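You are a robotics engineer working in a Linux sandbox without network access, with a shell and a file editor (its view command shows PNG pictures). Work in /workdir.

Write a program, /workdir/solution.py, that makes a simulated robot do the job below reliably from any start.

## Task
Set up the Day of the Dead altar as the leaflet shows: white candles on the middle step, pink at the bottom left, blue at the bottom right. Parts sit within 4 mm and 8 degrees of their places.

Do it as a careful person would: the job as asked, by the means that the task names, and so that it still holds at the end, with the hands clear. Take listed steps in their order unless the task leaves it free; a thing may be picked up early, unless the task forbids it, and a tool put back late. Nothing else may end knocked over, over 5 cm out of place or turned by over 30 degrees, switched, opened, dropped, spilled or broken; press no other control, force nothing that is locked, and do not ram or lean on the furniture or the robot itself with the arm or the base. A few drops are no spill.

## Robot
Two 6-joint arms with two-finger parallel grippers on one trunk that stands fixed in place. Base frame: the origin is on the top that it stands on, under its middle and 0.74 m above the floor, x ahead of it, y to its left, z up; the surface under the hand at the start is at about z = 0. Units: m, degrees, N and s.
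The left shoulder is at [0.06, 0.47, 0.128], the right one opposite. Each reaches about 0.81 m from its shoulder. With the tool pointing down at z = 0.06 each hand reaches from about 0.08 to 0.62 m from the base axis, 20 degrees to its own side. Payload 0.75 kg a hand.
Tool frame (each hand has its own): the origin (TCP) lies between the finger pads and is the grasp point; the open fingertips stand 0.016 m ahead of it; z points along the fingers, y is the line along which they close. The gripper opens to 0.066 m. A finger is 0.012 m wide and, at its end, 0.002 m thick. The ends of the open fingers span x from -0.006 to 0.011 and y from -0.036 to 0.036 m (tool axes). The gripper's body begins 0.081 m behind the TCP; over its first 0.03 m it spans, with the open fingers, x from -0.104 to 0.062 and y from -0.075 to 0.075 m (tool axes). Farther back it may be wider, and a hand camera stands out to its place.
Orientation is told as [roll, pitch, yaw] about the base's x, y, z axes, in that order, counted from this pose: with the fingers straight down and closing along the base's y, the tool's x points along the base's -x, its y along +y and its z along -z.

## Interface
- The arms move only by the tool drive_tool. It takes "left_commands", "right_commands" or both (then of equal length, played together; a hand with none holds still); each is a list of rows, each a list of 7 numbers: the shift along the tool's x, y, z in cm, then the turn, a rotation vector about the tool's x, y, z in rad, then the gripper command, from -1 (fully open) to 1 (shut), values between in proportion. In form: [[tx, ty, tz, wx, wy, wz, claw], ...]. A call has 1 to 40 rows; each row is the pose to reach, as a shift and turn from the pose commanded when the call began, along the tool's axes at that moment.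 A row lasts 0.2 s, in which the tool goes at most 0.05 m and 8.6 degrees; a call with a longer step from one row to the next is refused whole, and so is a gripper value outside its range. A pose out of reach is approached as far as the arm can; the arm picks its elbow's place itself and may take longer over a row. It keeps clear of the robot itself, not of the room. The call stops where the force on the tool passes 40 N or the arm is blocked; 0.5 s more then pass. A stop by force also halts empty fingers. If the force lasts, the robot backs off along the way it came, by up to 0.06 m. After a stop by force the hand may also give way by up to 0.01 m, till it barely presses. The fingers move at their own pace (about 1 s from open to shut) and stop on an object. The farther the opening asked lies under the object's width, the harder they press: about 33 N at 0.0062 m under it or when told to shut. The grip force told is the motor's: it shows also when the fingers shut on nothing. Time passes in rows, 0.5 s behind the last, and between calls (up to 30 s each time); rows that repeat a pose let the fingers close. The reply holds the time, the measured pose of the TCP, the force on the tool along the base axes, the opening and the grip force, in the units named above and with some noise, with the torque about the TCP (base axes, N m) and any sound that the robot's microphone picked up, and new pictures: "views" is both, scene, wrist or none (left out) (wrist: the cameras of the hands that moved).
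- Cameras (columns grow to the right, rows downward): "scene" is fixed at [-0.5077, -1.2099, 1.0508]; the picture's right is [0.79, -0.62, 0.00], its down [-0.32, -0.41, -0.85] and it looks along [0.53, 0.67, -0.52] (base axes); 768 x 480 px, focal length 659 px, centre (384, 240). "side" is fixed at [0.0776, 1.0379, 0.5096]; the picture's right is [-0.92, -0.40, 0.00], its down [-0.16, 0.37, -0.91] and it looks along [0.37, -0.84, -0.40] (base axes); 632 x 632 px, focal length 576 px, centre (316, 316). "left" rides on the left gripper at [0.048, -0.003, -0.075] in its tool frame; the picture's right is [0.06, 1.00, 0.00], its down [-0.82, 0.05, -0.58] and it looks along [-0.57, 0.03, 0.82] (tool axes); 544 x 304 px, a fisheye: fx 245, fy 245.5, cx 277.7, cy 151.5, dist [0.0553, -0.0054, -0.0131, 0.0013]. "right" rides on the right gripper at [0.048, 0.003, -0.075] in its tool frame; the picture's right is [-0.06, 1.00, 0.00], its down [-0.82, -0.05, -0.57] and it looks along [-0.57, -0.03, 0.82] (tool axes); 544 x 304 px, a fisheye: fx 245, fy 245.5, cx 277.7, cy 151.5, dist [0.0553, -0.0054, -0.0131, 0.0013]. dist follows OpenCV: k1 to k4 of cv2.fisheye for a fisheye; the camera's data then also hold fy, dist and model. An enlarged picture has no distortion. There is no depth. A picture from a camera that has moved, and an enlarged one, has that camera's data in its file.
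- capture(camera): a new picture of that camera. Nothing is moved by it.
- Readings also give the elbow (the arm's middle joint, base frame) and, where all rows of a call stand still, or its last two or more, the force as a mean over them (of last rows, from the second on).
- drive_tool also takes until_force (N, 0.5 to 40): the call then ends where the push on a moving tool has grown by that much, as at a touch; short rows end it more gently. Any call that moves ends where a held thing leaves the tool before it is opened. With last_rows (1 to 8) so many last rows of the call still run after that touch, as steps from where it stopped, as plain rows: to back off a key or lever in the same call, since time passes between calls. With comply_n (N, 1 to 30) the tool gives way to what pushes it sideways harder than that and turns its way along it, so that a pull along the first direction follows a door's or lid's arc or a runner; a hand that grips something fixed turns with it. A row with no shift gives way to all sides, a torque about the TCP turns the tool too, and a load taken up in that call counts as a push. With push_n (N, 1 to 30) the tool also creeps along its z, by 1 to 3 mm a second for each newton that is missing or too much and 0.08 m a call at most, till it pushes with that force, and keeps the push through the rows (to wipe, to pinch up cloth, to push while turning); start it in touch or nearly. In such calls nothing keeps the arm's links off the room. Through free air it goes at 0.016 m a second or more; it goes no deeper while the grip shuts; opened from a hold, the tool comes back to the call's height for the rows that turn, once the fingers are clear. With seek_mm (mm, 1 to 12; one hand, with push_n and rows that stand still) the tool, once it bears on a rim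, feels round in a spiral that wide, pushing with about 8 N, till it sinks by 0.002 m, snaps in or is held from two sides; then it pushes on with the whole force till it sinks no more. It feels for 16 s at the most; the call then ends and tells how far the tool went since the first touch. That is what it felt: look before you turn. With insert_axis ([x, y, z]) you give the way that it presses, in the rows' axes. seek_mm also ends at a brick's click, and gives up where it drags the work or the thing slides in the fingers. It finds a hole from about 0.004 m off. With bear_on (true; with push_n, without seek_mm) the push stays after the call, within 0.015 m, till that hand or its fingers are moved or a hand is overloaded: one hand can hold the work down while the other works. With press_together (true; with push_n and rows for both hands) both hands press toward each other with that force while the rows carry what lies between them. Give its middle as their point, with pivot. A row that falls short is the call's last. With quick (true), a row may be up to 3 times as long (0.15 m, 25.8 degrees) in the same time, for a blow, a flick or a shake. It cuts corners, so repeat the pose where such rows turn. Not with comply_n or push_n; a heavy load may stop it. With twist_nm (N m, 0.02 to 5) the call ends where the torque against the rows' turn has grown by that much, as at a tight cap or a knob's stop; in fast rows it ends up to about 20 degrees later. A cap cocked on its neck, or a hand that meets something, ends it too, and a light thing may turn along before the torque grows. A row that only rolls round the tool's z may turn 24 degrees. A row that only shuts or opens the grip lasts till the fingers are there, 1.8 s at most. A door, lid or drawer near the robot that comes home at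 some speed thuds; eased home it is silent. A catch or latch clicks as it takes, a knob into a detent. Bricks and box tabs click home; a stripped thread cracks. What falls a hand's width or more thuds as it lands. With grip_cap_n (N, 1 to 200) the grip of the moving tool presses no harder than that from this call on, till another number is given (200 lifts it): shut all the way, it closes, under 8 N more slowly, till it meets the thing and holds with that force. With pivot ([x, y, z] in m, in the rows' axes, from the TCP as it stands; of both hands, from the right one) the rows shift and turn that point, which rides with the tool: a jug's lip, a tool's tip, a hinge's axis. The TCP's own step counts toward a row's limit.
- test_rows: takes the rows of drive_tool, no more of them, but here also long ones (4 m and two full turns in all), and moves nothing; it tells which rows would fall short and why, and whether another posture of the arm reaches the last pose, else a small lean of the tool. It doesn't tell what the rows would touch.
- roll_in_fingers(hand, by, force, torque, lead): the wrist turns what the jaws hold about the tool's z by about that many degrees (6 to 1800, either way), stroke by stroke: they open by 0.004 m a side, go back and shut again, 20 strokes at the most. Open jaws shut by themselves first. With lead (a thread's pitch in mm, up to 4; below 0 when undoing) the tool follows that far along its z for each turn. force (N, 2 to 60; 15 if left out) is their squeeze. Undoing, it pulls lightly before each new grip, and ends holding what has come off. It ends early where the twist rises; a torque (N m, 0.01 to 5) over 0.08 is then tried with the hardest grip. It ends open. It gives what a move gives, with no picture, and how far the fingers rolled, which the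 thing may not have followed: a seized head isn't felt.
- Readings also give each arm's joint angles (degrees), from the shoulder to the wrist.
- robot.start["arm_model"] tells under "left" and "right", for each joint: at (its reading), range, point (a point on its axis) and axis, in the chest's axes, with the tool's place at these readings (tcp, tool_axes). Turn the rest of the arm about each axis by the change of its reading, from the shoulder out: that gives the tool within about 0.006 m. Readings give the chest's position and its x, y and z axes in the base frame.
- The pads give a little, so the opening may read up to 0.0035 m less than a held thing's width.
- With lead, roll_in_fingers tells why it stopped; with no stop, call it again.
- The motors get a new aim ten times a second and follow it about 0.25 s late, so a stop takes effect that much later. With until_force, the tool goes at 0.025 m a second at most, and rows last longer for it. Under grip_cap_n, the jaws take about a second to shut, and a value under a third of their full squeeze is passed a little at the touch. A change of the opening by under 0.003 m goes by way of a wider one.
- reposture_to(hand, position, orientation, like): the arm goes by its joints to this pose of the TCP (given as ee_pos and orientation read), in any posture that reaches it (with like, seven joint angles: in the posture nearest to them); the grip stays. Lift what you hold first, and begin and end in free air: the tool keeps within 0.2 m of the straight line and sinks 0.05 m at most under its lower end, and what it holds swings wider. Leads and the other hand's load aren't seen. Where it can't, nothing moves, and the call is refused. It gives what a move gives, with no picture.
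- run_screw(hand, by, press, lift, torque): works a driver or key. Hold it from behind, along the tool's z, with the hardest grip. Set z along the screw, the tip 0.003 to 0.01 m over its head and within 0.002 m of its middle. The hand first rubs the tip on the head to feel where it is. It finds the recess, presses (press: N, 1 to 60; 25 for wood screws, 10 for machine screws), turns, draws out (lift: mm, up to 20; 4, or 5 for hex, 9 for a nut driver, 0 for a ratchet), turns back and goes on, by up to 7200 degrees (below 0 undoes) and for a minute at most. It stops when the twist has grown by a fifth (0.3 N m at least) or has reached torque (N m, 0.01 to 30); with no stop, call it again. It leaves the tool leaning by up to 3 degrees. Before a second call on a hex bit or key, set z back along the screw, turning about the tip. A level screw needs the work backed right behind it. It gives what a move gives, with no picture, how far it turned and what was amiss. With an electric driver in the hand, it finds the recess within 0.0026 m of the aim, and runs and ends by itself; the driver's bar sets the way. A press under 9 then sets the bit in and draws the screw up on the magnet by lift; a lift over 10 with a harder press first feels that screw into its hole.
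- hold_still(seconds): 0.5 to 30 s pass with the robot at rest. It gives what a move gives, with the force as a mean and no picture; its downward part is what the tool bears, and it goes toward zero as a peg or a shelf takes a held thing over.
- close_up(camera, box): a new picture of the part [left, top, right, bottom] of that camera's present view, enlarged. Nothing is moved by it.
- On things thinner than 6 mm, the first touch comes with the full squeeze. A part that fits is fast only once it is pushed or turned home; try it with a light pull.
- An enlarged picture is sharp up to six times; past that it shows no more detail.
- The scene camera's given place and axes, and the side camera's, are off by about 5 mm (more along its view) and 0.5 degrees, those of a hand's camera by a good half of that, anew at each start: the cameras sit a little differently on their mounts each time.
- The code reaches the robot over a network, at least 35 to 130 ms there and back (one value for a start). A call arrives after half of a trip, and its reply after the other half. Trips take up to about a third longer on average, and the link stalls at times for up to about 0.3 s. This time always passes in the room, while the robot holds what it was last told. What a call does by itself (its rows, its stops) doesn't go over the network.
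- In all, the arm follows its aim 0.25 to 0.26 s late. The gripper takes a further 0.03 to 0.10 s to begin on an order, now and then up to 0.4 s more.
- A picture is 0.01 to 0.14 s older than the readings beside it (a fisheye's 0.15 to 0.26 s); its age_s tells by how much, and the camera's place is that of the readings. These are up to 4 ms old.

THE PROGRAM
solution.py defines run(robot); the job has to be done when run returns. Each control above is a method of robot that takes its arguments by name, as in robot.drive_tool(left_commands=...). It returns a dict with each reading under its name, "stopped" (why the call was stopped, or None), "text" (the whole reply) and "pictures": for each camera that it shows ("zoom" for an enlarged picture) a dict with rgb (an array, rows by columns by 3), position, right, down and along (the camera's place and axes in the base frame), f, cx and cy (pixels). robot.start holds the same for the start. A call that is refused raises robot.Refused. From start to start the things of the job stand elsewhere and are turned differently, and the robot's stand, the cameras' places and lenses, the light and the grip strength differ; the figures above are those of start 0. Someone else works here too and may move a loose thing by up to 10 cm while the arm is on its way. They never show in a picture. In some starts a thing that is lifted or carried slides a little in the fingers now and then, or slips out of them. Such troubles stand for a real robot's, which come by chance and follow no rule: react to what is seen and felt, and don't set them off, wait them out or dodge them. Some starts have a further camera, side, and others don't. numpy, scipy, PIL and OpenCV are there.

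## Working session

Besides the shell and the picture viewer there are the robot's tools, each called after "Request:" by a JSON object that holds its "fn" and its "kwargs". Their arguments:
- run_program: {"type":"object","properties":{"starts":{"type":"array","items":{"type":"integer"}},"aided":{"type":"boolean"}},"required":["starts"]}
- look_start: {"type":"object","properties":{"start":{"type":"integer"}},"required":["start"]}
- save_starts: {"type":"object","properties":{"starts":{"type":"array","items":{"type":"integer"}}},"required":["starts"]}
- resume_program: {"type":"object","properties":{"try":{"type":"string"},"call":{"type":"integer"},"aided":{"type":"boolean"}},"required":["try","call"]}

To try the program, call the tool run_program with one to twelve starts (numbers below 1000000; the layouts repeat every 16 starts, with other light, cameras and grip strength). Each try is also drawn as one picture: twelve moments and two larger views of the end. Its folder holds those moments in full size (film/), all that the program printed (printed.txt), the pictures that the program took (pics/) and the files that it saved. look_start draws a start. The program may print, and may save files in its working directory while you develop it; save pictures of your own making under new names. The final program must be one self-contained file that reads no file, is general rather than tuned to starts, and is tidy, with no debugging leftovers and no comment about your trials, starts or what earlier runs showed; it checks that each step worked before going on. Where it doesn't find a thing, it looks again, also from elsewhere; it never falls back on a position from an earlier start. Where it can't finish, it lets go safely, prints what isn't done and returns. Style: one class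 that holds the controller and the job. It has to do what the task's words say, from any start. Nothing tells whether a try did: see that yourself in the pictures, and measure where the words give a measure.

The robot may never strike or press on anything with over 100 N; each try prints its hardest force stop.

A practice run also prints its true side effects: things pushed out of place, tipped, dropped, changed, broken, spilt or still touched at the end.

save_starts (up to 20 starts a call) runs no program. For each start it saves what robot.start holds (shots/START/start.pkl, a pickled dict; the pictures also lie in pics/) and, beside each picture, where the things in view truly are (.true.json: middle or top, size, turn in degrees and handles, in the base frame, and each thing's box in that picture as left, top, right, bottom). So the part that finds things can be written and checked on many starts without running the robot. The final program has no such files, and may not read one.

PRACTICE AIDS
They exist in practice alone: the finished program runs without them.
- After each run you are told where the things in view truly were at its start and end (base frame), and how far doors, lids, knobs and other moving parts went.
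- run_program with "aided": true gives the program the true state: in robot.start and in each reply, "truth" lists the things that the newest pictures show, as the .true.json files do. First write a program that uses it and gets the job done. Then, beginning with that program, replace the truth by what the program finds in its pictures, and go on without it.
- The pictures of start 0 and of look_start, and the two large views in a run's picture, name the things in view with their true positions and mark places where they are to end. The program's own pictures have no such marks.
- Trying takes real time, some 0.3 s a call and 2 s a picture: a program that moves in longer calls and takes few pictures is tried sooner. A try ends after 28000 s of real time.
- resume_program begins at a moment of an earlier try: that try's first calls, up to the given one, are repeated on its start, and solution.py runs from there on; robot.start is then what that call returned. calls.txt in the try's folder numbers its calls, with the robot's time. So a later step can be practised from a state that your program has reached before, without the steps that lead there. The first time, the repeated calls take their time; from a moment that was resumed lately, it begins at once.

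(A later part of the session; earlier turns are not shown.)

View /tmp/end3.png

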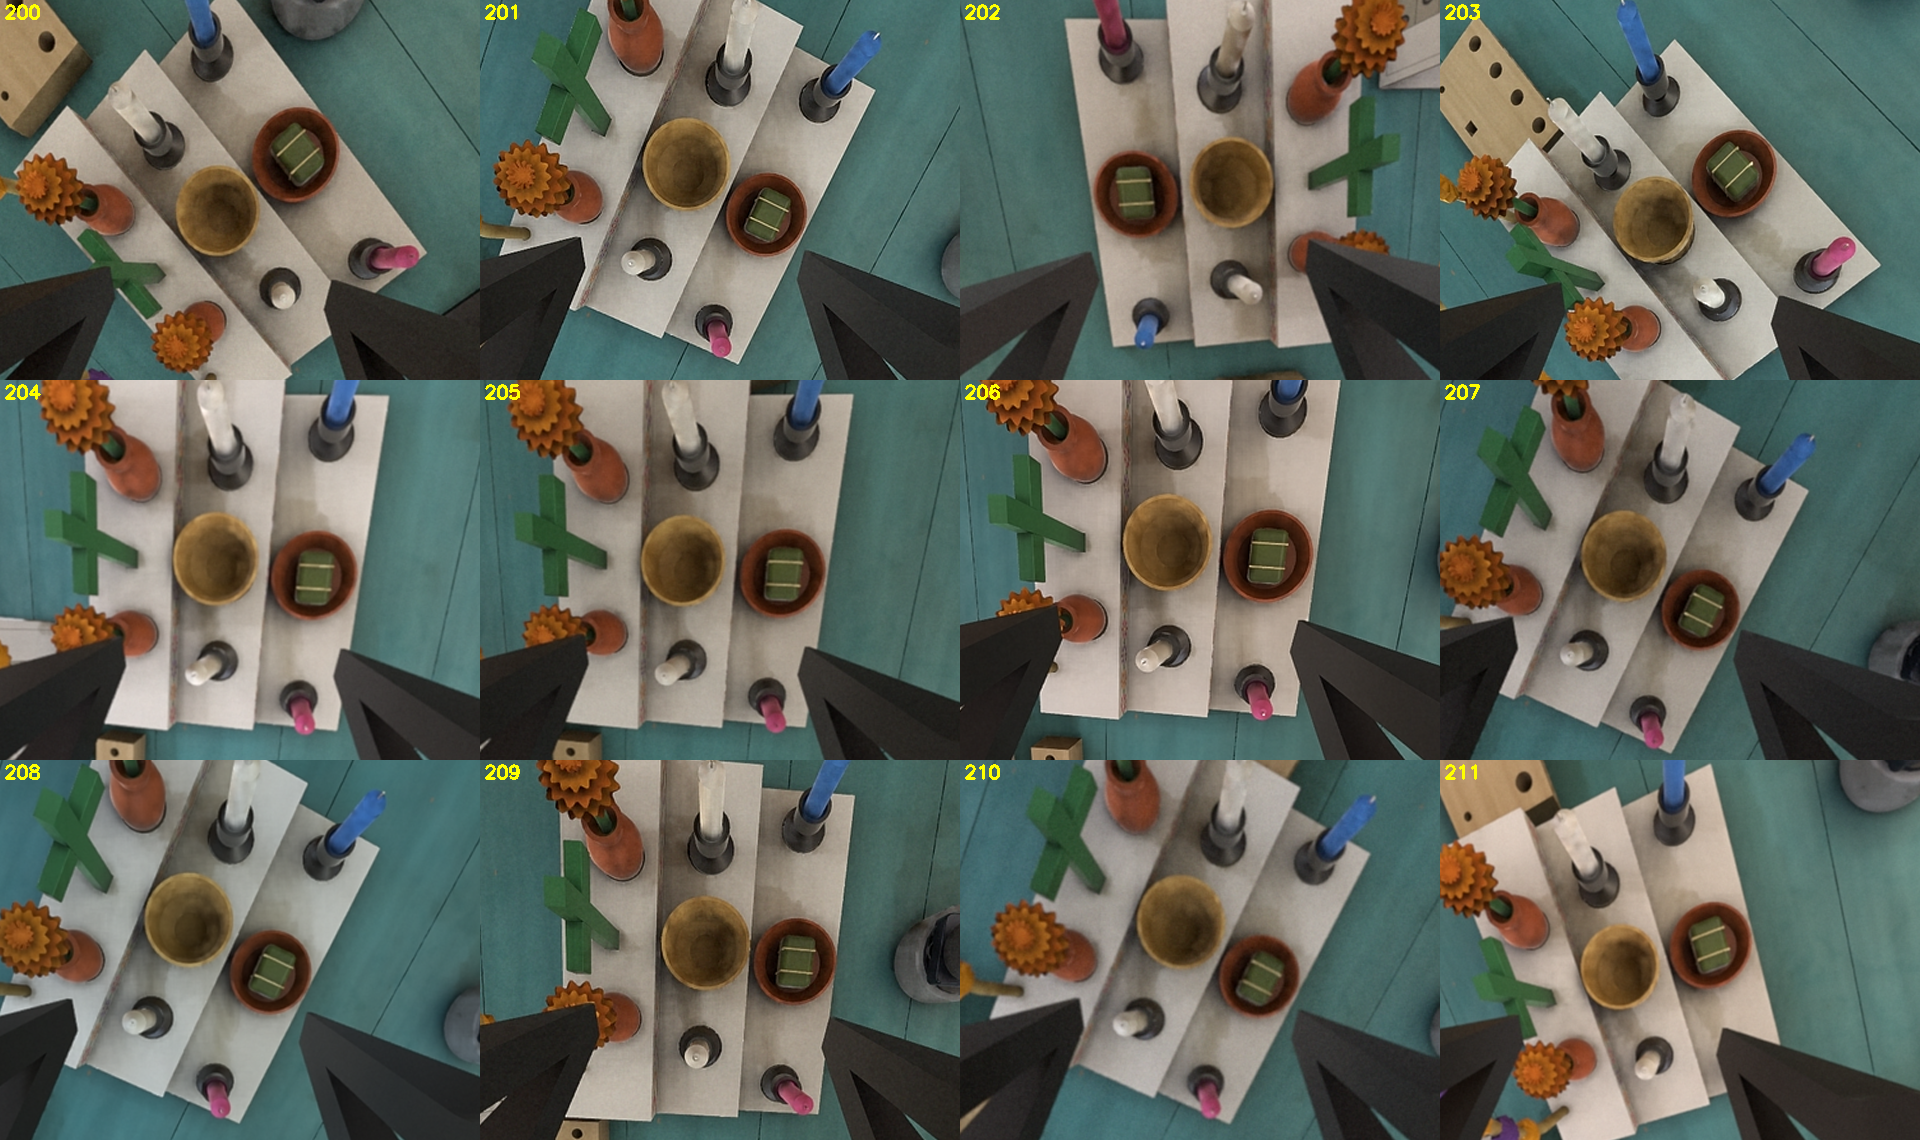

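```bash
cd /workdir; awk '{print $4,$5,$6,$7}' runs/029_start2*/calls.txt | sort | uniq -c; sed -n 160,242p solution.py; sed -n 940,1030p solution.py
```

```text
   1706 close_up   
   3931 drive_tool   
    114 reposture_to   


TABLE, WHITE, BEIGE, BLACK, CLAY, STRAW, WOOD, ORANGE, GREEN, OLIVE, PINK, BLUE, PURPLE, WAX, HOLE, LIT = range(16)

STEPS = ((0, 100, 30), (100, 190, 62), (190, 275, 94))  # front, back and height of each step
SEATS = {  # the hollows in the altar: x, y and z of the one on the left or in the middle, and its radius
    "arch": (260, 120, 94, 5.6), "vase": (222, 70, 94, 20.3), "middle": (145, 95, 62, 22.5),
    "ring": (145, 0, 62, 33.5), "bottom": (50, 135, 30, 22.5), "plate": (50, 0, 30, 28.4)}
SLOT = np.array([230, 0, 94])
RIMS = [mark(lathe((radius, z), sides=int(radius / 3) + 8) + (x, side, 0), HOLE if name == "arch" else BEIGE)
        for name, (x, y, z, radius) in SEATS.items() for side in {y, -y}]
RIMS.append(mark(SLOT + np.array([(1, 1, 0), (-1, 1, 0), (-1, -1, 0), (1, -1, 0)]) * (6.3, 8.3, 0), HOLE))
BOW = shift(z=96) @ turn("z", 90 * DEG) @ turn("x", 90 * DEG)
SHEET = turn("y", 30 * DEG)
SHAPES = {
    "altar": shape(*[solid(box((front, back), (-170, 170), (0, top)), WHITE) for front, back, top in STEPS],
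                   marks=RIMS),
    "block": shape(solid(box((-60, 60), (-100, 100), (0, 34)), WOOD)),
    "rack": shape(solid(box((-25, 25), (-135, 135), (0, 41)), WOOD)),
    "leaflet": shape(solid(apply(SHEET, box((0, 3), (-210, 210), (8, 304))), WHITE)),
    "arch": shape(*[solid(lathe((5.5, 0), (5.5, 96), sides=16) + (0, y, 0), STRAW) for y in (-120, 120)],
                  *[solid(apply(BOW, stretch), STRAW) for stretch in hoop(120, 5.5, 5.5, np.linspace(0, np.pi, 13))],
                  *[solid(ball(0, 13) * (.7, 1, 1) + apply(BOW @ turn("z", angle * DEG), [120, 0, 0]),
                          ORANGE if angle % 2 else PURPLE)
                    for angle in (15, 30, 45, 60, 120, 135, 150, 165)]),
    "cross": shape(solid(box((-6, 6), (-8, 8), (0, 155)), GREEN), solid(box((-6, 6), (-40, 40), (111, 127)), GREEN)),
    "vase": shape(solid(lathe((18, 0), (20.4, 9), (22.2, 24.5), (19, 38), (12, 47)), CLAY),
                  solid(lathe((12, 47), (15, 58)), CLAY)),
    "marigold": shape(solid(lathe((3, 0), (4.5, 2), (4.5, 73), sides=16), GREEN),
                      solid(lathe((4.5, 73), (8, 81), sides=16), GREEN),
                      solid(lathe((11, 81), (20, 88), (20, 98), (14, 104), (7, 108), sides=16), ORANGE)),
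    "ring": shape(*[solid(stretch + (0, 0, 8.3), STRAW)
                    for stretch in hoop(26.5, 5.4, 7.2, np.linspace(0, 2 * np.pi, 21))], rough=.7),
    "bowl": shape(solid(lathe((12, 0), (16, 2), (32.5, 16), (37.6, 30), (39, 42)), STRAW, hollow=True)),
    "candlestick": shape(solid(lathe((21, 0), (21, 4), (9, 12)), BLACK), solid(lathe((9, 12), (9, 18)), BLACK),
                         solid(lathe((9, 18), (14.3, 22), (15.2, 44.4)), BLACK)),
    **{name: shape(solid(lathe((8.9, 0), (8.9, 85), (3, 92), sides=24), colour))
       for name, colour in (("white candle", WAX), ("pink candle", PINK), ("blue candle", BLUE))},
    "plate": shape(solid(lathe((27, 0), (27, 5)), CLAY), solid(lathe((29, 5), (44, 22)), CLAY, hollow=True)),
    "tamal": shape(solid(np.vstack([ball(centre, 6) for centre in box((-11, 11), (-19, 19), (6, 18))]), OLIVE),
                   rough=.5),
}
ROUND = ("vase", "marigold", "ring", "bowl", "candlestick", "white candle", "pink candle", "blue candle", "plate")
SLENDER = ("arch", "cross", "marigold")  # these do not stand on the table by themselves
HOLES = {  # the holder in which a kind of part is laid out, and its holes there
    "arch": ("rack", [(0, 0)]), "cross": ("block", [(40, 0)]),
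    "candle": ("block", [(-35, y) for y in (-75, -25, 25, 75)])}

LEAFLET = (  # each step's part, the earlier step that it rests on, its place there, and how deep it goes in
    ("arch", None, (260, 0, 58), 36), ("cross", None, (230, 0, 58), 36),
    ("vase", None, (222, 70, 91), 3), ("vase", None, (222, -70, 91), 3),
    ("marigold", 2, (0, 0, 12), 46), ("marigold", 3, (0, 0, 12), 46),
    ("ring", None, (145, 0, 59), 3), ("bowl", 6, (0, 0, 8), 5),
    ("candlestick", None, (145, 95, 59), 3), ("candlestick", None, (145, -95, 59), 3),
    ("candlestick", None, (50, 135, 27), 3), ("candlestick", None, (50, -135, 27), 3),
    ("white candle", 8, (0, 0, 22), 22), ("white candle", 9, (0, 0, 22), 22),
    ("pink candle", 10, (0, 0, 22), 22), ("blue candle", 11, (0, 0, 22), 22),
    ("plate", None, (50, 0, 27), 3), ("tamal", 16, (0, 0, 10), 1))
STOCK = {  # what lies on the table, in the order in which it is sought
    "rack": 1, "arch": 1, "block": 1, "leaflet": 1, "cross": 1, "pink candle": 1, "blue candle": 1, "white candle": 2,
    "plate": 1, "bowl": 1, "vase": 2, "ring": 1, "marigold": 2, "tamal": 1, "candlestick": 4}
GRASPS = {  # the point between the pads, the jaws' yaw and slants there, the width, the depth of the bite, a handicap
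    "arch": [((0, 0, 216), 90, range(-75, 76, 15), 11, 13, 0), ((0, 0, 216), 0, [90], 11, 4, 25)]
    + [((0, 120, 70), yaw, [0], 11, 6, 40) for yaw in (0, 45, 90, 135)],
    "cross": [((0, 0, z), 90, [0], 12, 11, handicap) for z, handicap in ((142, 0), (119, 0), (85, 1))]
    + [((0, 0, z), 0, [0], 16, 10, 1) for z in (143, 85)],
    "vase": [((0, 0, 25), 0, [0], 44, 8, 0), ((0, 0, 50), 0, [0], 32, 8, 2),
             ((0, 0, 25), 0, (-20, 20), 45, 8, 40), ((0, 0, 29), 0, [90], 58, 4, 45)],
    "marigold": [((0, 0, z), 0, [0], 9, 8, (66 - z) / 5) for z in (66, 58, 50, 42)]
    + [((0, 0, 93), 0, [0], 39, 6, 45)],
    "ring": [((0, 26.5, 9), 0, (-30, -15, 0, 15, 30), 12, 5, 0), ((0, 25, 11), 0, (-38, -30, -22), 12, 4, 15)],
    "bowl": [((0, 37, 36), 0, [-7], 6, 7, 0)],
    "candlestick": [((0, 0, 33), 0, [0], 30, 8, 0), ((0, 0, 36), 0, (-20, -10, 10, 20), 33, 9, 40),
                    ((0, 0, 2), 0, [0], 42, 6, 40), ((0, 0, 22), 0, [90], 44, 4, 45)],
    "candle": [((0, 0, z), 0, [0], 18, 9, 0) for z in (72, 58, 44)],
    "plate": [((0, 38.5, 17.5), 0, (-49, -40), 4, 6, 0), ((0, 39.5, 18.5), 0, [-25], 6, 6, 35),
              ((0, 0, 1), 0, [0], 54, 4, 40)],
    "tamal": [((0, 0, z), yaw, slants, width, bite, handicap + .4 * max(slants))
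              for yaw, width, handicap in ((90, 34, 0), (0, 50, 3), (60, 46, 25), (-60, 46, 25),
                                           (30, 56, 35), (-30, 56, 35))
              for z, bite, slants in ((14, 6, [0]), (11, 1, (-15, -10, 10, 15)), (12.5, 0, (-30, -22, 22, 30)))]}


    # -------------------------------------------------------------- seeing

    def aim_view(self, view):
        """Sets a view's camera pose, and the robot that it may show, by what is known of the arms."""
        view.pose, view.robot, view.depths = self.cameras[view.camera].pose, self.stand(), {}
        for arm, (reading, width) in zip(self.arms, view.readings):
            links = self.links(arm, reading + arm.offsets, width)
            if arm.name == view.camera:
                view.pose = links.pop(2).pose @ arm.mount
            view.robot += links

    def picture(self, camera, window):
        """An enlarged view of a part of a camera's picture, given in shares of its size."""
        size = self.cameras[camera].lens["rgb"].shape[1::-1]
        reply = self.robot.close_up(camera=camera, box=np.multiply(window, size * 2).round().astype(int).tolist())
        return self.make_view(camera, reply["pictures"]["zoom"])

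    def make_view(self, camera, shot):
        view = Record(camera=camera, rgb=cv2.GaussianBlur(np.asarray(shot["rgb"], "u1"), (0, 0), .6), focal=shot["f"],
                      centre=np.array([shot["cx"], shot["cy"]]) - .5,
                      readings=[(arm.reading, arm.width) for arm in self.arms])
        self.aim_view(view)
        self.balance(view)
        return view

    def balance(self, view):
        """Finds what white looks like in a view, from the altar and the table top."""
        pixels = lattice(view, 14)
        logs, directions = log_colour(sample(view.rgb, pixels)).reshape(-1, 3), rays(view, pixels.reshape(-1, 2))
        eye, camera = view.pose[:3, 3], self.cameras[view.camera]
        depth = cast(self.things + view.robot, eye, directions)[0]
        spots = floor_spots(view, directions)
        if self.altar is None:
            logs = logs[np.isinf(depth) & (np.abs(spots[:, :2] - MIDDLE) < 260).all(1)]
            logs = logs[logs.sum(1).argsort()]
            camera.white = np.median(logs[-len(logs) // 6:], 0)
        else:
            table = np.isinf(depth) & self.on_table(spots, 20)
            treads = np.isfinite(depth) & (cast([self.altar], eye, directions)[0] == depth)
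            treads[treads] = np.isin((eye[2] + directions[treads, 2] * depth[treads]).round(1), np.array(STEPS)[:, 2])
            whites = np.vstack([logs[table] @ TONES - PALETTE[0][1:4], logs[treads] @ TONES])
            whites = whites[(np.abs(whites - camera.white @ TONES)[:, 1:] < .18).all(1)]
            if len(whites) > 40:
                camera.white = np.median(whites, 0) @ inv(TONES)
        view.white = camera.white.astype("f4")

    def register(self, view, rough=False):
        """Corrects a view's pose by the altar in it, and learns from that where its camera and arm truly are."""
        altar, others = thing("altar", self.altar.pose), self.others(self.altar)
        if len(outline(view, altar, others)[0]) < 40:
            return False
        if rough:
            altar.pose = search([view], altar, scatter(altar, 96, 8, range(-12, 13, 3)), 7)
            fit([view], altar, others, (30, 30, 30, 8, 8, 8), (14, 9, 6))
        if self.floor:
            quality, covariance = fit([view], altar, others, (12, 12, 12, 2, 2, 2), (4, 2, 1), view.pose)
        else:
            quality, covariance = fit([view], altar, others, (1.5, 1.5, 1.5, .3, .3, .3), (2.5, 1), view.pose)
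        if not quality > .55:
            return False
        seen = inv(view.pose) @ altar.pose
        for arm, (reading, _) in zip(self.arms, view.readings):
            if arm.name == view.camera:
                arm.sightings.append((reading, seen, np.linalg.cholesky(inv(covariance + np.diag(ARM_SCATTER ** 2))).T))
                self.calibrate(arm)
                self.aim_view(view)
        self.cameras[view.camera].pose = view.pose = self.altar.pose @ inv(seen)
        return True

    def calibrate(self, arm):
        """Fits an arm's joint offsets, its base and its camera's mount to all its sightings of the altar."""
        readings, seen, weights = map(np.array, zip(*arm.sightings))

        def misfit(scaled):
            errors = scaled * ARM_DOUBT
            arm.offsets, arm.base = errors[:6], arm.shoulder @ twist(errors[6:12])
            arm.mount = arm.given_mount @ twist(errors[12:])
            misses = untwist(seen @ inv(self.altar.pose) @ arm.base @ forward(readings + arm.offsets) @ arm.mount)
            return np.r_[dot(weights, misses[:, None]).ravel(), scaled]

        arm.errors = least_squares(misfit, arm.errors, loss="soft_l1", f_scale=2, max_nfev=30).x
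        misfit(arm.errors)

    def recentre(self):
        """Moves the altar so that the calibrated shoulders lie where they belong."""
        left, right = (arm.base[:2, 3] for arm in self.arms)
        drift = shift(*(left + right) / 2) @ turn("z", np.arctan2(*(left - right) * (-1, 1))) @ shift(-60)
        self.altar.pose = inv(drift) @ self.altar.pose
        for arm in self.arms:
            self.calibrate(arm)
```

Request:
{"fn": "run_program", "kwargs": {"starts": [212,213,214,215,228,229,230,231,244,245,246,247], "aided": false}}

```text
start 212: the program ran to its end; ended at 1309 s after 519 calls; force stops 0; side effects: none; picture: runs/030_start212/film.png
truly, at the start (base frame, m): wooden cross middle [0.495, -0.205, 0.084], turned -90.0 degrees; clay candlestick middle [0.205, 0.113, 0.022], turned 23.0 degrees; altar candle middle [0.42, -0.129, 0.052], turned -90.0 degrees; clay candlestick middle [0.323, 0.311, 0.022], turned 143.0 degrees; altar candle middle [0.42, -0.23, 0.052], turned -90.0 degrees; clay candlestick middle [0.401, 0.477, 0.022], turned -180.0 degrees; altar candle middle [0.42, -0.28, 0.052], turned -90.0 degrees; clay candlestick middle [0.423, 0.613, 0.022], turned -80.0 degrees; altar candle middle [0.42, -0.18, 0.052], turned -90.0 degrees; bud vase middle [0.292, 0.506, 0.029], turned 89.0 degrees; paper marigold middle [0.446, -0.094, 0.032], turned -150.0 degrees; bud vase middle [0.189, 0.266, 0.029], turned -115.0 degrees; paper marigold middle [0.489, -0.397, 0.014], turned 54.0 degrees; cane arch middle [0.516, 0.443, 0.117], turned -94.0 degrees; vine ring middle [0.326, 0.605, 0.008], turned -36.0 degrees; gourd bowl middle [0.311, -0.339, 0.021], turned -114.0 degrees
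truly, at the end (base frame, m): wooden cross middle [0.46, 0.12, 0.136], turned 90.0 degrees; clay candlestick middle [0.28, 0.255, 0.049], turned 3.0 degrees; altar candle middle [0.376, 0.215, 0.127], turned -106.0 degrees; clay candlestick middle [0.281, -0.015, 0.049], turned 157.0 degrees; altar candle middle [0.375, 0.026, 0.127], turned -104.0 degrees; clay candlestick middle [0.376, 0.027, 0.081], turned 151.0 degrees; altar candle middle [0.28, 0.255, 0.095], turned -135.0 degrees; clay candlestick middle [0.377, 0.215, 0.081], turned -173.0 degrees; altar candle middle [0.281, -0.015, 0.095], turned -65.0 degrees; bud vase middle [0.452, 0.189, 0.12], turned -173.0 degrees; paper marigold middle [0.454, 0.051, 0.157], turned -45.0 degrees; bud vase middle [0.452, 0.05, 0.12], turned -149.0 degrees; paper marigold middle [0.451, 0.19, 0.157], turned 162.0 degrees; cane arch middle [0.49, 0.12, 0.169], turned -90.0 degrees; vine ring middle [0.375, 0.121, 0.067], turned 41.0 degrees; gourd bowl middle [0.375, 0.121, 0.088], turned -6.0 degrees
The altar is set up.

start 213: the program ran to its end; ended at 1040 s after 418 calls; force stops 0; side effects: none; picture: runs/030_start213/film.png
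truly, at the start (base frame, m): wooden cross middle [0.575, -0.126, 0.084], turned -96.0 degrees; clay candlestick middle [0.385, 0.576, 0.022], turned 71.0 degrees; altar candle middle [0.507, -0.044, 0.052], turned -96.0 degrees; clay candlestick middle [0.384, 0.43, 0.022], turned 96.0 degrees; altar candle middle [0.497, -0.144, 0.052], turned -96.0 degrees; clay candlestick middle [0.5, 0.275, 0.022], turned 90.0 degrees; altar candle middle [0.492, -0.193, 0.052], turned -96.0 degrees; clay candlestick middle [0.165, 0.363, 0.022], turned -25.0 degrees; altar candle middle [0.502, -0.094, 0.052], turned -96.0 degrees; bud vase middle [0.399, 0.339, 0.029], turned -29.0 degrees; paper marigold middle [0.189, -0.248, 0.014], turned 142.0 degrees; bud vase middle [0.21, 0.524, 0.029], turned 176.0 degrees; paper marigold middle [0.203, -0.127, 0.014], turned 88.0 degrees; cane arch middle [0.482, 0.473, 0.117], turned -87.0 degrees; vine ring middle [0.134, 0.26, 0.008], turned 178.0 degrees; gourd bowl middle [0.31, -0.367, 0.021], turned 169.0 degrees
truly, at the end (base frame, m): wooden cross middle [0.41, 0.12, 0.136], turned 90.0 degrees; clay candlestick middle [0.326, 0.214, 0.081], turned -20.0 degrees; altar candle middle [0.326, 0.025, 0.127], turned -117.0 degrees; clay candlestick middle [0.326, 0.024, 0.081], turned 80.0 degrees; altar candle middle [0.326, 0.215, 0.127], turned -32.0 degrees; clay candlestick middle [0.23, -0.016, 0.049], turned -31.0 degrees; altar candle middle [0.23, 0.256, 0.095], turned -138.0 degrees; clay candlestick middle [0.23, 0.256, 0.049], turned -65.0 degrees; altar candle middle [0.231, -0.015, 0.095], turned -61.0 degrees; bud vase middle [0.403, 0.05, 0.12], turned 80.0 degrees; paper marigold middle [0.402, 0.05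, 0.157], turned 112.0 degrees; bud vase middle [0.403, 0.189, 0.12], turned -80.0 degrees; paper marigold middle [0.402, 0.191, 0.157], turned 106.0 degrees; cane arch middle [0.44, 0.12, 0.169], turned -90.0 degrees; vine ring middle [0.325, 0.122, 0.067], turned 164.0 degrees; gourd bowl middle [0.325, 0.122, 0.088], turned -71.0 degrees
The altar is set up.

start 214: the program ran to its end; ended at 1361 s after 529 calls; force stops 0; side effects: none; picture: runs/030_start214/film.png
truly, at the start (base frame, m): wooden cross middle [0.445, -0.205, 0.084], turned -90.0 degrees; clay candlestick middle [0.272, 0.311, 0.022], turned -108.0 degrees; altar candle middle [0.37, -0.13, 0.052], turned -90.0 degrees; clay candlestick middle [0.061, 0.229, 0.022], turned 111.0 degrees; altar candle middle [0.37, -0.23, 0.052], turned -90.0 degrees; clay candlestick middle [0.493, 0.129, 0.022], turned -88.0 degrees; altar candle middle [0.37, -0.28, 0.052], turned -90.0 degrees; clay candlestick middle [0.268, 0.415, 0.022], turned -34.0 degrees; altar candle middle [0.37, -0.18, 0.052], turned -90.0 degrees; bud vase middle [0.276, 0.489, 0.029], turned -106.0 degrees; paper marigold middle [0.577, 0.039, 0.013], turned 144.0 degrees; bud vase middle [0.349, 0.352, 0.029], turned -18.0 degrees; paper marigold middle [0.632, -0.229, 0.014], turned 61.0 degrees; cane arch middle [0.45, 0.466, 0.117], turned -91.0 degrees; vine ring middle [0.511, 0.206, 0.008], turned -88.0 degrees; gourd bowl middle [0.197, -0.238, 0.021], turned 176.0 degrees
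truly, at the end (base frame, m): wooden cross middle [0.41, 0.119, 0.136], turned 90.0 degrees; clay candlestick middle [0.326, 0.025, 0.081], turned -63.0 degrees; altar candle middle [0.327, 0.215, 0.127], turned -104.0 degrees; clay candlestick middle [0.231, 0.255, 0.049], turned 153.0 degrees; altar candle middle [0.326, 0.026, 0.127], turned -104.0 degrees; clay candlestick middle [0.326, 0.215, 0.081], turned -30.0 degrees; altar candle middle [0.232, 0.256, 0.095], turned -142.0 degrees; clay candlestick middle [0.231, -0.015, 0.049], turned -95.0 degrees; altar candle middle [0.23, -0.015, 0.095], turned -60.0 degrees; bud vase middle [0.403, 0.189, 0.12], turned -3.0 degrees; paper marigold middle [0.404, 0.189, 0.157], turned 151.0 degrees; bud vase middle [0.402, 0.05, 0.12], turned 143.0 degrees; paper marigold middle [0.404, 0.049, 0.157], turned 13.0 degrees; cane arch middle [0.44, 0.12, 0.169], turned -90.0 degrees; vine ring middle [0.325, 0.121, 0.067], turned 78.0 degrees; gourd bowl middle [0.325, 0.121, 0.088], turned -92.0 degrees
The altar is set up.

start 215: the program ran to its end; ended at 1089 s after 446 calls; force stops 0; side effects: none; picture: runs/030_start215/film.png
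truly, at the start (base frame, m): wooden cross middle [0.552, -0.365, 0.084], turned -86.0 degrees; clay candlestick middle [0.146, 0.252, 0.022], turned 54.0 degrees; altar candle middle [0.473, -0.295, 0.052], turned -86.0 degrees; clay candlestick middle [0.148, 0.35, 0.022], turned -149.0 degrees; altar candle middle [0.479, -0.395, 0.052], turned -86.0 degrees; clay candlestick middle [0.276, 0.181, 0.022], turned 69.0 degrees; altar candle middle [0.482, -0.445, 0.052], turned -86.0 degrees; clay candlestick middle [0.406, 0.473, 0.022], turned -127.0 degrees; altar candle middle [0.476, -0.345, 0.052], turned -86.0 degrees; bud vase middle [0.062, 0.244, 0.029], turned 23.0 degrees; paper marigold middle [0.562, -0.196, 0.014], turned 176.0 degrees; bud vase middle [0.389, 0.191, 0.029], turned 52.0 degrees; paper marigold middle [0.364, -0.379, 0.014], turned 149.0 degrees; cane arch middle [0.523, 0.322, 0.117], turned -97.0 degrees; vine ring middle [0.641, -0.077, 0.008], turned 155.0 degrees; gourd bowl middle [0.251, -0.347, 0.021], turned -50.0 degrees
truly, at the end (base frame, m): wooden cross middle [0.46, -0.03, 0.136], turned -90.0 degrees; clay candlestick middle [0.279, 0.106, 0.049], turned 39.0 degrees; altar candle middle [0.377, 0.066, 0.127], turned -2.0 degrees; clay candlestick middle [0.28, -0.165, 0.049], turned 0.0 degrees; altar candle middle [0.375, -0.124, 0.127], turned -103.0 degrees; clay candlestick middle [0.377, 0.065, 0.081], turned 54.0 degrees; altar candle middle [0.279, 0.106, 0.095], turned 29.0 degrees; clay candlestick middle [0.375, -0.124, 0.081], turned 114.0 degrees; altar candle middle [0.28, -0.164, 0.095], turned -43.0 degrees; bud vase middle [0.451, 0.04, 0.12], turned -98.0 degrees; paper marigold middle [0.454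, -0.101, 0.157], turned 127.0 degrees; bud vase middle [0.452, -0.101, 0.12], turned 157.0 degrees; paper marigold middle [0.451, 0.04, 0.157], turned 84.0 degrees; cane arch middle [0.49, -0.03, 0.169], turned -90.0 degrees; vine ring middle [0.376, -0.03, 0.067], turned 118.0 degrees; gourd bowl middle [0.376, -0.03, 0.088], turned 37.0 degrees
The altar is set up.

start 228: the program ran to its end; ended at 1261 s after 482 calls; force stops 0; side effects: none; picture: runs/030_start228/film.png
truly, at the start (base frame, m): wooden cross middle [0.495, -0.205, 0.084], turned -90.0 degrees; clay candlestick middle [0.205, 0.113, 0.022], turned 24.0 degrees; altar candle middle [0.42, -0.129, 0.052], turned -89.0 degrees; clay candlestick middle [0.323, 0.311, 0.022], turned 143.0 degrees; altar candle middle [0.42, -0.23, 0.052], turned -90.0 degrees; clay candlestick middle [0.4, 0.477, 0.022], turned -180.0 degrees; altar candle middle [0.42, -0.28, 0.052], turned -90.0 degrees; clay candlestick middle [0.422, 0.613, 0.022], turned -80.0 degrees; altar candle middle [0.42, -0.18, 0.052], turned -90.0 degrees; bud vase middle [0.292, 0.506, 0.029], turned 89.0 degrees; paper marigold middle [0.446, -0.094, 0.032], turned -150.0 degrees; bud vase middle [0.189, 0.266, 0.029], turned -115.0 degrees; paper marigold middle [0.489, -0.397, 0.014], turned 54.0 degrees; cane arch middle [0.516, 0.443, 0.117], turned -94.0 degrees; vine ring middle [0.326, 0.605, 0.008], turned -35.0 degrees; gourd bowl middle [0.311, -0.339, 0.021], turned -114.0 degrees
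truly, at the end (base frame, m): wooden cross middle [0.46, 0.12, 0.136], turned 90.0 degrees; clay candlestick middle [0.281, 0.256, 0.049], turned 11.0 degrees; altar candle middle [0.375, 0.214, 0.127], turned -109.0 degrees; clay candlestick middle [0.28, -0.014, 0.049], turned 160.0 degrees; altar candle middle [0.376, 0.025, 0.127], turned -107.0 degrees; clay candlestick middle [0.376, 0.024, 0.081], turned 160.0 degrees; altar candle middle [0.281, 0.256, 0.095], turned -133.0 degrees; clay candlestick middle [0.375, 0.215, 0.081], turned 180.0 degrees; altar candle middle [0.28, -0.014, 0.095], turned -63.0 degrees; bud vase middle [0.453, 0.19, 0.12], turned -167.0 degrees; paper marigold middle [0.451, 0.049, 0.157], turned -42.0 degrees; bud vase middle [0.452, 0.05, 0.12], turned -132.0 degrees; paper marigold middle [0.452, 0.19, 0.157], turned 176.0 degrees; cane arch middle [0.49, 0.12, 0.169], turned -90.0 degrees; vine ring middle [0.375, 0.121, 0.067], turned 28.0 degrees; gourd bowl middle [0.375, 0.121, 0.088], turned -6.0 degrees
The altar is set up.

start 229: the program ran to its end; ended at 1154 s after 462 calls; force stops 0; side effects: none; picture: runs/030_start229/film.png
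truly, at the start (base frame, m): wooden cross middle [0.575, -0.126, 0.084], turned -96.0 degrees; clay candlestick middle [0.385, 0.576, 0.022], turned 71.0 degrees; altar candle middle [0.507, -0.044, 0.052], turned -96.0 degrees; clay candlestick middle [0.384, 0.43, 0.022], turned 96.0 degrees; altar candle middle [0.497, -0.144, 0.052], turned -96.0 degrees; clay candlestick middle [0.5, 0.275, 0.022], turned 90.0 degrees; altar candle middle [0.492, -0.193, 0.052], turned -96.0 degrees; clay candlestick middle [0.165, 0.363, 0.022], turned -25.0 degrees; altar candle middle [0.502, -0.094, 0.052], turned -96.0 degrees; bud vase middle [0.399, 0.339, 0.029], turned -29.0 degrees; paper marigold middle [0.189, -0.248, 0.014], turned 142.0 degrees; bud vase middle [0.21, 0.524, 0.029], turned 176.0 degrees; paper marigold middle [0.203, -0.127, 0.014], turned 88.0 degrees; cane arch middle [0.482, 0.473, 0.117], turned -87.0 degrees; vine ring middle [0.134, 0.26, 0.008], turned 178.0 degrees; gourd bowl middle [0.31, -0.367, 0.021], turned 169.0 degrees
truly, at the end (base frame, m): wooden cross middle [0.41, 0.12, 0.136], turned 88.0 degrees; clay candlestick middle [0.326, 0.214, 0.081], turned -22.0 degrees; altar candle middle [0.327, 0.024, 0.127], turned -121.0 degrees; clay candlestick middle [0.326, 0.024, 0.081], turned 79.0 degrees; altar candle middle [0.327, 0.215, 0.127], turned -29.0 degrees; clay candlestick middle [0.23, -0.016, 0.049], turned -28.0 degrees; altar candle middle [0.231, 0.255, 0.095], turned -145.0 degrees; clay candlestick middle [0.231, 0.255, 0.049], turned -66.0 degrees; altar candle middle [0.23, -0.017, 0.095], turned -57.0 degrees; bud vase middle [0.402, 0.051, 0.12], turned 67.0 degrees; paper marigold middle [0.402,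 0.05, 0.157], turned 105.0 degrees; bud vase middle [0.402, 0.19, 0.12], turned -78.0 degrees; paper marigold middle [0.402, 0.19, 0.157], turned 104.0 degrees; cane arch middle [0.44, 0.12, 0.169], turned -90.0 degrees; vine ring middle [0.324, 0.122, 0.067], turned 165.0 degrees; gourd bowl middle [0.324, 0.121, 0.088], turned -69.0 degrees
The altar is set up.

start 230: the program ran to its end; ended at 1238 s after 480 calls; force stops 0; side effects: none; picture: runs/030_start230/film.png
truly, at the start (base frame, m): wooden cross middle [0.445, -0.205, 0.084], turned -90.0 degrees; clay candlestick middle [0.272, 0.311, 0.022], turned -108.0 degrees; altar candle middle [0.37, -0.13, 0.052], turned -90.0 degrees; clay candlestick middle [0.061, 0.229, 0.022], turned 111.0 degrees; altar candle middle [0.37, -0.23, 0.052], turned -90.0 degrees; clay candlestick middle [0.493, 0.129, 0.022], turned -88.0 degrees; altar candle middle [0.37, -0.28, 0.052], turned -90.0 degrees; clay candlestick middle [0.268, 0.415, 0.022], turned -34.0 degrees; altar candle middle [0.37, -0.18, 0.052], turned -90.0 degrees; bud vase middle [0.276, 0.489, 0.029], turned -106.0 degrees; paper marigold middle [0.577, 0.039, 0.013], turned 144.0 degrees; bud vase middle [0.349, 0.352, 0.029], turned -18.0 degrees; paper marigold middle [0.632, -0.229, 0.014], turned 61.0 degrees; cane arch middle [0.45, 0.466, 0.117], turned -91.0 degrees; vine ring middle [0.511, 0.206, 0.008], turned -88.0 degrees; gourd bowl middle [0.197, -0.238, 0.021], turned 176.0 degrees
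truly, at the end (base frame, m): wooden cross middle [0.41, 0.12, 0.136], turned 90.0 degrees; clay candlestick middle [0.326, 0.024, 0.081], turned -62.0 degrees; altar candle middle [0.326, 0.214, 0.127], turned -103.0 degrees; clay candlestick middle [0.231, 0.256, 0.049], turned 152.0 degrees; altar candle middle [0.326, 0.025, 0.127], turned -105.0 degrees; clay candlestick middle [0.326, 0.214, 0.081], turned -30.0 degrees; altar candle middle [0.231, 0.256, 0.095], turned -137.0 degrees; clay candlestick middle [0.231, -0.015, 0.049], turned -96.0 degrees; altar candle middle [0.231, -0.014, 0.095], turned -61.0 degrees; bud vase middle [0.402, 0.19, 0.12], turned -1.0 degrees; paper marigold middle [0.403, 0.189, 0.157], turned 165.0 degrees; bud vase middle [0.403, 0.05, 0.12], turned 98.0 degrees; paper marigold middle [0.405, 0.05, 0.157], turned 23.0 degrees; cane arch middle [0.44, 0.12, 0.169], turned -90.0 degrees; vine ring middle [0.326, 0.12, 0.067], turned 92.0 degrees; gourd bowl middle [0.326, 0.12, 0.088], turned -107.0 degrees
The altar is set up.

start 231: the program ran to its end; ended at 1050 s after 438 calls; force stops 0; side effects: none; picture: runs/030_start231/film.png
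truly, at the start (base frame, m): wooden cross middle [0.552, -0.365, 0.084], turned -86.0 degrees; clay candlestick middle [0.146, 0.252, 0.022], turned 54.0 degrees; altar candle middle [0.472, -0.295, 0.052], turned -86.0 degrees; clay candlestick middle [0.148, 0.35, 0.022], turned -149.0 degrees; altar candle middle [0.479, -0.395, 0.052], turned -86.0 degrees; clay candlestick middle [0.276, 0.181, 0.022], turned 69.0 degrees; altar candle middle [0.482, -0.445, 0.052], turned -86.0 degrees; clay candlestick middle [0.406, 0.473, 0.022], turned -127.0 degrees; altar candle middle [0.476, -0.345, 0.052], turned -86.0 degrees; bud vase middle [0.062, 0.244, 0.029], turned 23.0 degrees; paper marigold middle [0.562, -0.196, 0.014], turned 176.0 degrees; bud vase middle [0.389, 0.191, 0.029], turned 52.0 degrees; paper marigold middle [0.364, -0.379, 0.014], turned 149.0 degrees; cane arch middle [0.523, 0.322, 0.117], turned -97.0 degrees; vine ring middle [0.641, -0.077, 0.008], turned 155.0 degrees; gourd bowl middle [0.251, -0.347, 0.021], turned -50.0 degrees
truly, at the end (base frame, m): wooden cross middle [0.46, -0.03, 0.136], turned -90.0 degrees; clay candlestick middle [0.279, 0.105, 0.049], turned 27.0 degrees; altar candle middle [0.376, 0.065, 0.127], turned -2.0 degrees; clay candlestick middle [0.28, -0.164, 0.049], turned 0.0 degrees; altar candle middle [0.376, -0.125, 0.127], turned -115.0 degrees; clay candlestick middle [0.376, 0.065, 0.081], turned 41.0 degrees; altar candle middle [0.279, 0.106, 0.095], turned -59.0 degrees; clay candlestick middle [0.375, -0.126, 0.081], turned -144.0 degrees; altar candle middle [0.28, -0.164, 0.095], turned -45.0 degrees; bud vase middle [0.452, 0.039, 0.12], turned -99.0 degrees; paper marigold middle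 [0.452, -0.1, 0.157], turned 128.0 degrees; bud vase middle [0.452, -0.101, 0.12], turned 159.0 degrees; paper marigold middle [0.454, 0.038, 0.157], turned 84.0 degrees; cane arch middle [0.49, -0.03, 0.169], turned -90.0 degrees; vine ring middle [0.376, -0.029, 0.067], turned 118.0 degrees; gourd bowl middle [0.376, -0.03, 0.088], turned 49.0 degrees
The altar is set up.

start 244: the program ran to its end; ended at 1227 s after 480 calls; force stops 0; side effects: none; picture: runs/030_start244/film.png
truly, at the start (base frame, m): wooden cross middle [0.495, -0.205, 0.084], turned -90.0 degrees; clay candlestick middle [0.205, 0.113, 0.022], turned 23.0 degrees; altar candle middle [0.42, -0.129, 0.052], turned -90.0 degrees; clay candlestick middle [0.323, 0.311, 0.022], turned 143.0 degrees; altar candle middle [0.42, -0.23, 0.052], turned -90.0 degrees; clay candlestick middle [0.401, 0.477, 0.022], turned -180.0 degrees; altar candle middle [0.42, -0.28, 0.052], turned -90.0 degrees; clay candlestick middle [0.423, 0.613, 0.022], turned -80.0 degrees; altar candle middle [0.42, -0.18, 0.052], turned -90.0 degrees; bud vase middle [0.292, 0.506, 0.029], turned 89.0 degrees; paper marigold middle [0.446, -0.094, 0.032], turned -150.0 degrees; bud vase middle [0.189, 0.266, 0.029], turned -115.0 degrees; paper marigold middle [0.489, -0.397, 0.014], turned 54.0 degrees; cane arch middle [0.516, 0.443, 0.117], turned -94.0 degrees; vine ring middle [0.326, 0.605, 0.008], turned -36.0 degrees; gourd bowl middle [0.311, -0.339, 0.021], turned -114.0 degrees
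truly, at the end (base frame, m): wooden cross middle [0.46, 0.12, 0.136], turned 90.0 degrees; clay candlestick middle [0.281, 0.255, 0.049], turned 6.0 degrees; altar candle middle [0.376, 0.215, 0.127], turned -105.0 degrees; clay candlestick middle [0.282, -0.015, 0.049], turned 159.0 degrees; altar candle middle [0.375, 0.026, 0.127], turned -105.0 degrees; clay candlestick middle [0.375, 0.025, 0.081], turned 152.0 degrees; altar candle middle [0.281, 0.255, 0.095], turned -139.0 degrees; clay candlestick middle [0.375, 0.215, 0.081], turned -171.0 degrees; altar candle middle [0.282, -0.015, 0.095], turned -70.0 degrees; bud vase middle [0.453, 0.189, 0.12], turned -167.0 degrees; paper marigold middle [0.455, 0.051, 0.157], turned -42.0 degrees; bud vase middle [0.453, 0.05, 0.12], turned -113.0 degrees; paper marigold middle [0.453, 0.189, 0.157], turned 82.0 degrees; cane arch middle [0.49, 0.119, 0.169], turned -90.0 degrees; vine ring middle [0.376, 0.121, 0.067], turned -123.0 degrees; gourd bowl middle [0.376, 0.121, 0.088], turned -8.0 degrees
The altar is set up.

start 245: the program ran to its end; ended at 1075 s after 445 calls; force stops 0; side effects: none; picture: runs/030_start245/film.png
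truly, at the start (base frame, m): wooden cross middle [0.575, -0.126, 0.084], turned -96.0 degrees; clay candlestick middle [0.385, 0.576, 0.022], turned 71.0 degrees; altar candle middle [0.507, -0.044, 0.052], turned -96.0 degrees; clay candlestick middle [0.384, 0.43, 0.022], turned 96.0 degrees; altar candle middle [0.497, -0.144, 0.052], turned -96.0 degrees; clay candlestick middle [0.5, 0.275, 0.022], turned 90.0 degrees; altar candle middle [0.492, -0.193, 0.052], turned -96.0 degrees; clay candlestick middle [0.165, 0.363, 0.022], turned -25.0 degrees; altar candle middle [0.502, -0.094, 0.052], turned -96.0 degrees; bud vase middle [0.399, 0.339, 0.029], turned -29.0 degrees; paper marigold middle [0.189, -0.248, 0.014], turned 142.0 degrees; bud vase middle [0.21, 0.524, 0.029], turned 176.0 degrees; paper marigold middle [0.203, -0.127, 0.014], turned 88.0 degrees; cane arch middle [0.482, 0.473, 0.117], turned -87.0 degrees; vine ring middle [0.134, 0.26, 0.008], turned 178.0 degrees; gourd bowl middle [0.31, -0.367, 0.021], turned 169.0 degrees
truly, at the end (base frame, m): wooden cross middle [0.41, 0.12, 0.136], turned -90.0 degrees; clay candlestick middle [0.324, 0.215, 0.081], turned -23.0 degrees; altar candle middle [0.325, 0.025, 0.127], turned -125.0 degrees; clay candlestick middle [0.325, 0.025, 0.081], turned 80.0 degrees; altar candle middle [0.324, 0.216, 0.127], turned -38.0 degrees; clay candlestick middle [0.23, -0.016, 0.049], turned -26.0 degrees; altar candle middle [0.231, 0.255, 0.095], turned -140.0 degrees; clay candlestick middle [0.23, 0.255, 0.049], turned -65.0 degrees; altar candle middle [0.23, -0.017, 0.095], turned -67.0 degrees; bud vase middle [0.403, 0.049, 0.12], turned 77.0 degrees; paper marigold middle [0.403,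 0.05, 0.157], turned 103.0 degrees; bud vase middle [0.402, 0.189, 0.12], turned -81.0 degrees; paper marigold middle [0.403, 0.187, 0.157], turned 107.0 degrees; cane arch middle [0.44, 0.12, 0.169], turned -90.0 degrees; vine ring middle [0.326, 0.121, 0.067], turned 150.0 degrees; gourd bowl middle [0.326, 0.121, 0.088], turned -69.0 degrees
The altar is set up.

start 246: the program ran to its end; ended at 1309 s after 519 calls; force stops 0; side effects: none; picture: runs/030_start246/film.png
truly, at the start (base frame, m): wooden cross middle [0.445, -0.205, 0.084], turned -90.0 degrees; clay candlestick middle [0.272, 0.311, 0.022], turned -108.0 degrees; altar candle middle [0.37, -0.13, 0.052], turned -90.0 degrees; clay candlestick middle [0.061, 0.229, 0.022], turned 111.0 degrees; altar candle middle [0.37, -0.23, 0.052], turned -90.0 degrees; clay candlestick middle [0.493, 0.129, 0.022], turned -88.0 degrees; altar candle middle [0.37, -0.28, 0.052], turned -90.0 degrees; clay candlestick middle [0.268, 0.415, 0.022], turned -34.0 degrees; altar candle middle [0.37, -0.18, 0.052], turned -90.0 degrees; bud vase middle [0.276, 0.489, 0.029], turned -106.0 degrees; paper marigold middle [0.577, 0.039, 0.013], turned 144.0 degrees; bud vase middle [0.349, 0.352, 0.029], turned -18.0 degrees; paper marigold middle [0.632, -0.229, 0.014], turned 61.0 degrees; cane arch middle [0.45, 0.466, 0.117], turned -91.0 degrees; vine ring middle [0.511, 0.206, 0.008], turned -88.0 degrees; gourd bowl middle [0.197, -0.238, 0.021], turned 176.0 degrees
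truly, at the end (base frame, m): wooden cross middle [0.41, 0.12, 0.136], turned 90.0 degrees; clay candlestick middle [0.325, 0.025, 0.081], turned -62.0 degrees; altar candle middle [0.327, 0.216, 0.127], turned -101.0 degrees; clay candlestick middle [0.231, 0.255, 0.049], turned 155.0 degrees; altar candle middle [0.325, 0.025, 0.127], turned -104.0 degrees; clay candlestick middle [0.327, 0.216, 0.081], turned -161.0 degrees; altar candle middle [0.232, 0.256, 0.095], turned -134.0 degrees; clay candlestick middle [0.231, -0.014, 0.049], turned -94.0 degrees; altar candle middle [0.231, -0.014, 0.095], turned -59.0 degrees; bud vase middle [0.403, 0.189, 0.12], turned -1.0 degrees; paper marigold middle [0.403, 0.189, 0.157], turned 86.0 degrees; bud vase middle [0.403, 0.05, 0.12], turned 101.0 degrees; paper marigold middle [0.403, 0.05, 0.157], turned 27.0 degrees; cane arch middle [0.44, 0.12, 0.169], turned -90.0 degrees; vine ring middle [0.325, 0.121, 0.067], turned 74.0 degrees; gourd bowl middle [0.325, 0.121, 0.088], turned -99.0 degrees
The altar is set up.

start 247: the program ran to its end; ended at 1129 s after 471 calls; force stops 0; side effects: none; picture: runs/030_start247/film.png
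truly, at the start (base frame, m): wooden cross middle [0.552, -0.365, 0.084], turned -86.0 degrees; clay candlestick middle [0.146, 0.252, 0.022], turned 54.0 degrees; altar candle middle [0.472, -0.295, 0.052], turned -86.0 degrees; clay candlestick middle [0.148, 0.35, 0.022], turned -149.0 degrees; altar candle middle [0.479, -0.395, 0.052], turned -86.0 degrees; clay candlestick middle [0.276, 0.181, 0.022], turned 69.0 degrees; altar candle middle [0.482, -0.445, 0.052], turned -86.0 degrees; clay candlestick middle [0.406, 0.473, 0.022], turned -127.0 degrees; altar candle middle [0.476, -0.345, 0.052], turned -86.0 degrees; bud vase middle [0.062, 0.244, 0.029], turned 23.0 degrees; paper marigold middle [0.562, -0.196, 0.014], turned 176.0 degrees; bud vase middle [0.389, 0.191, 0.029], turned 52.0 degrees; paper marigold middle [0.364, -0.379, 0.014], turned 149.0 degrees; cane arch middle [0.523, 0.322, 0.117], turned -97.0 degrees; vine ring middle [0.641, -0.077, 0.008], turned 155.0 degrees; gourd bowl middle [0.251, -0.347, 0.021], turned -50.0 degrees
truly, at the end (base frame, m): wooden cross middle [0.46, -0.03, 0.136], turned -89.0 degrees; clay candlestick middle [0.28, 0.104, 0.049], turned 30.0 degrees; altar candle middle [0.376, 0.064, 0.127], turned -18.0 degrees; clay candlestick middle [0.281, -0.164, 0.049], turned 0.0 degrees; altar candle middle [0.376, -0.125, 0.127], turned -106.0 degrees; clay candlestick middle [0.376, 0.064, 0.081], turned 56.0 degrees; altar candle middle [0.28, 0.105, 0.095], turned 27.0 degrees; clay candlestick middle [0.375, -0.125, 0.081], turned 101.0 degrees; altar candle middle [0.281, -0.164, 0.095], turned -40.0 degrees; bud vase middle [0.453, 0.039, 0.12], turned -100.0 degrees; paper marigold middle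 [0.452, -0.099, 0.157], turned 132.0 degrees; bud vase middle [0.452, -0.1, 0.12], turned 151.0 degrees; paper marigold middle [0.453, 0.041, 0.157], turned 72.0 degrees; cane arch middle [0.492, -0.03, 0.169], turned -90.0 degrees; vine ring middle [0.376, -0.03, 0.067], turned 117.0 degrees; gourd bowl middle [0.376, -0.03, 0.088], turned 49.0 degrees
The altar is set up.
```

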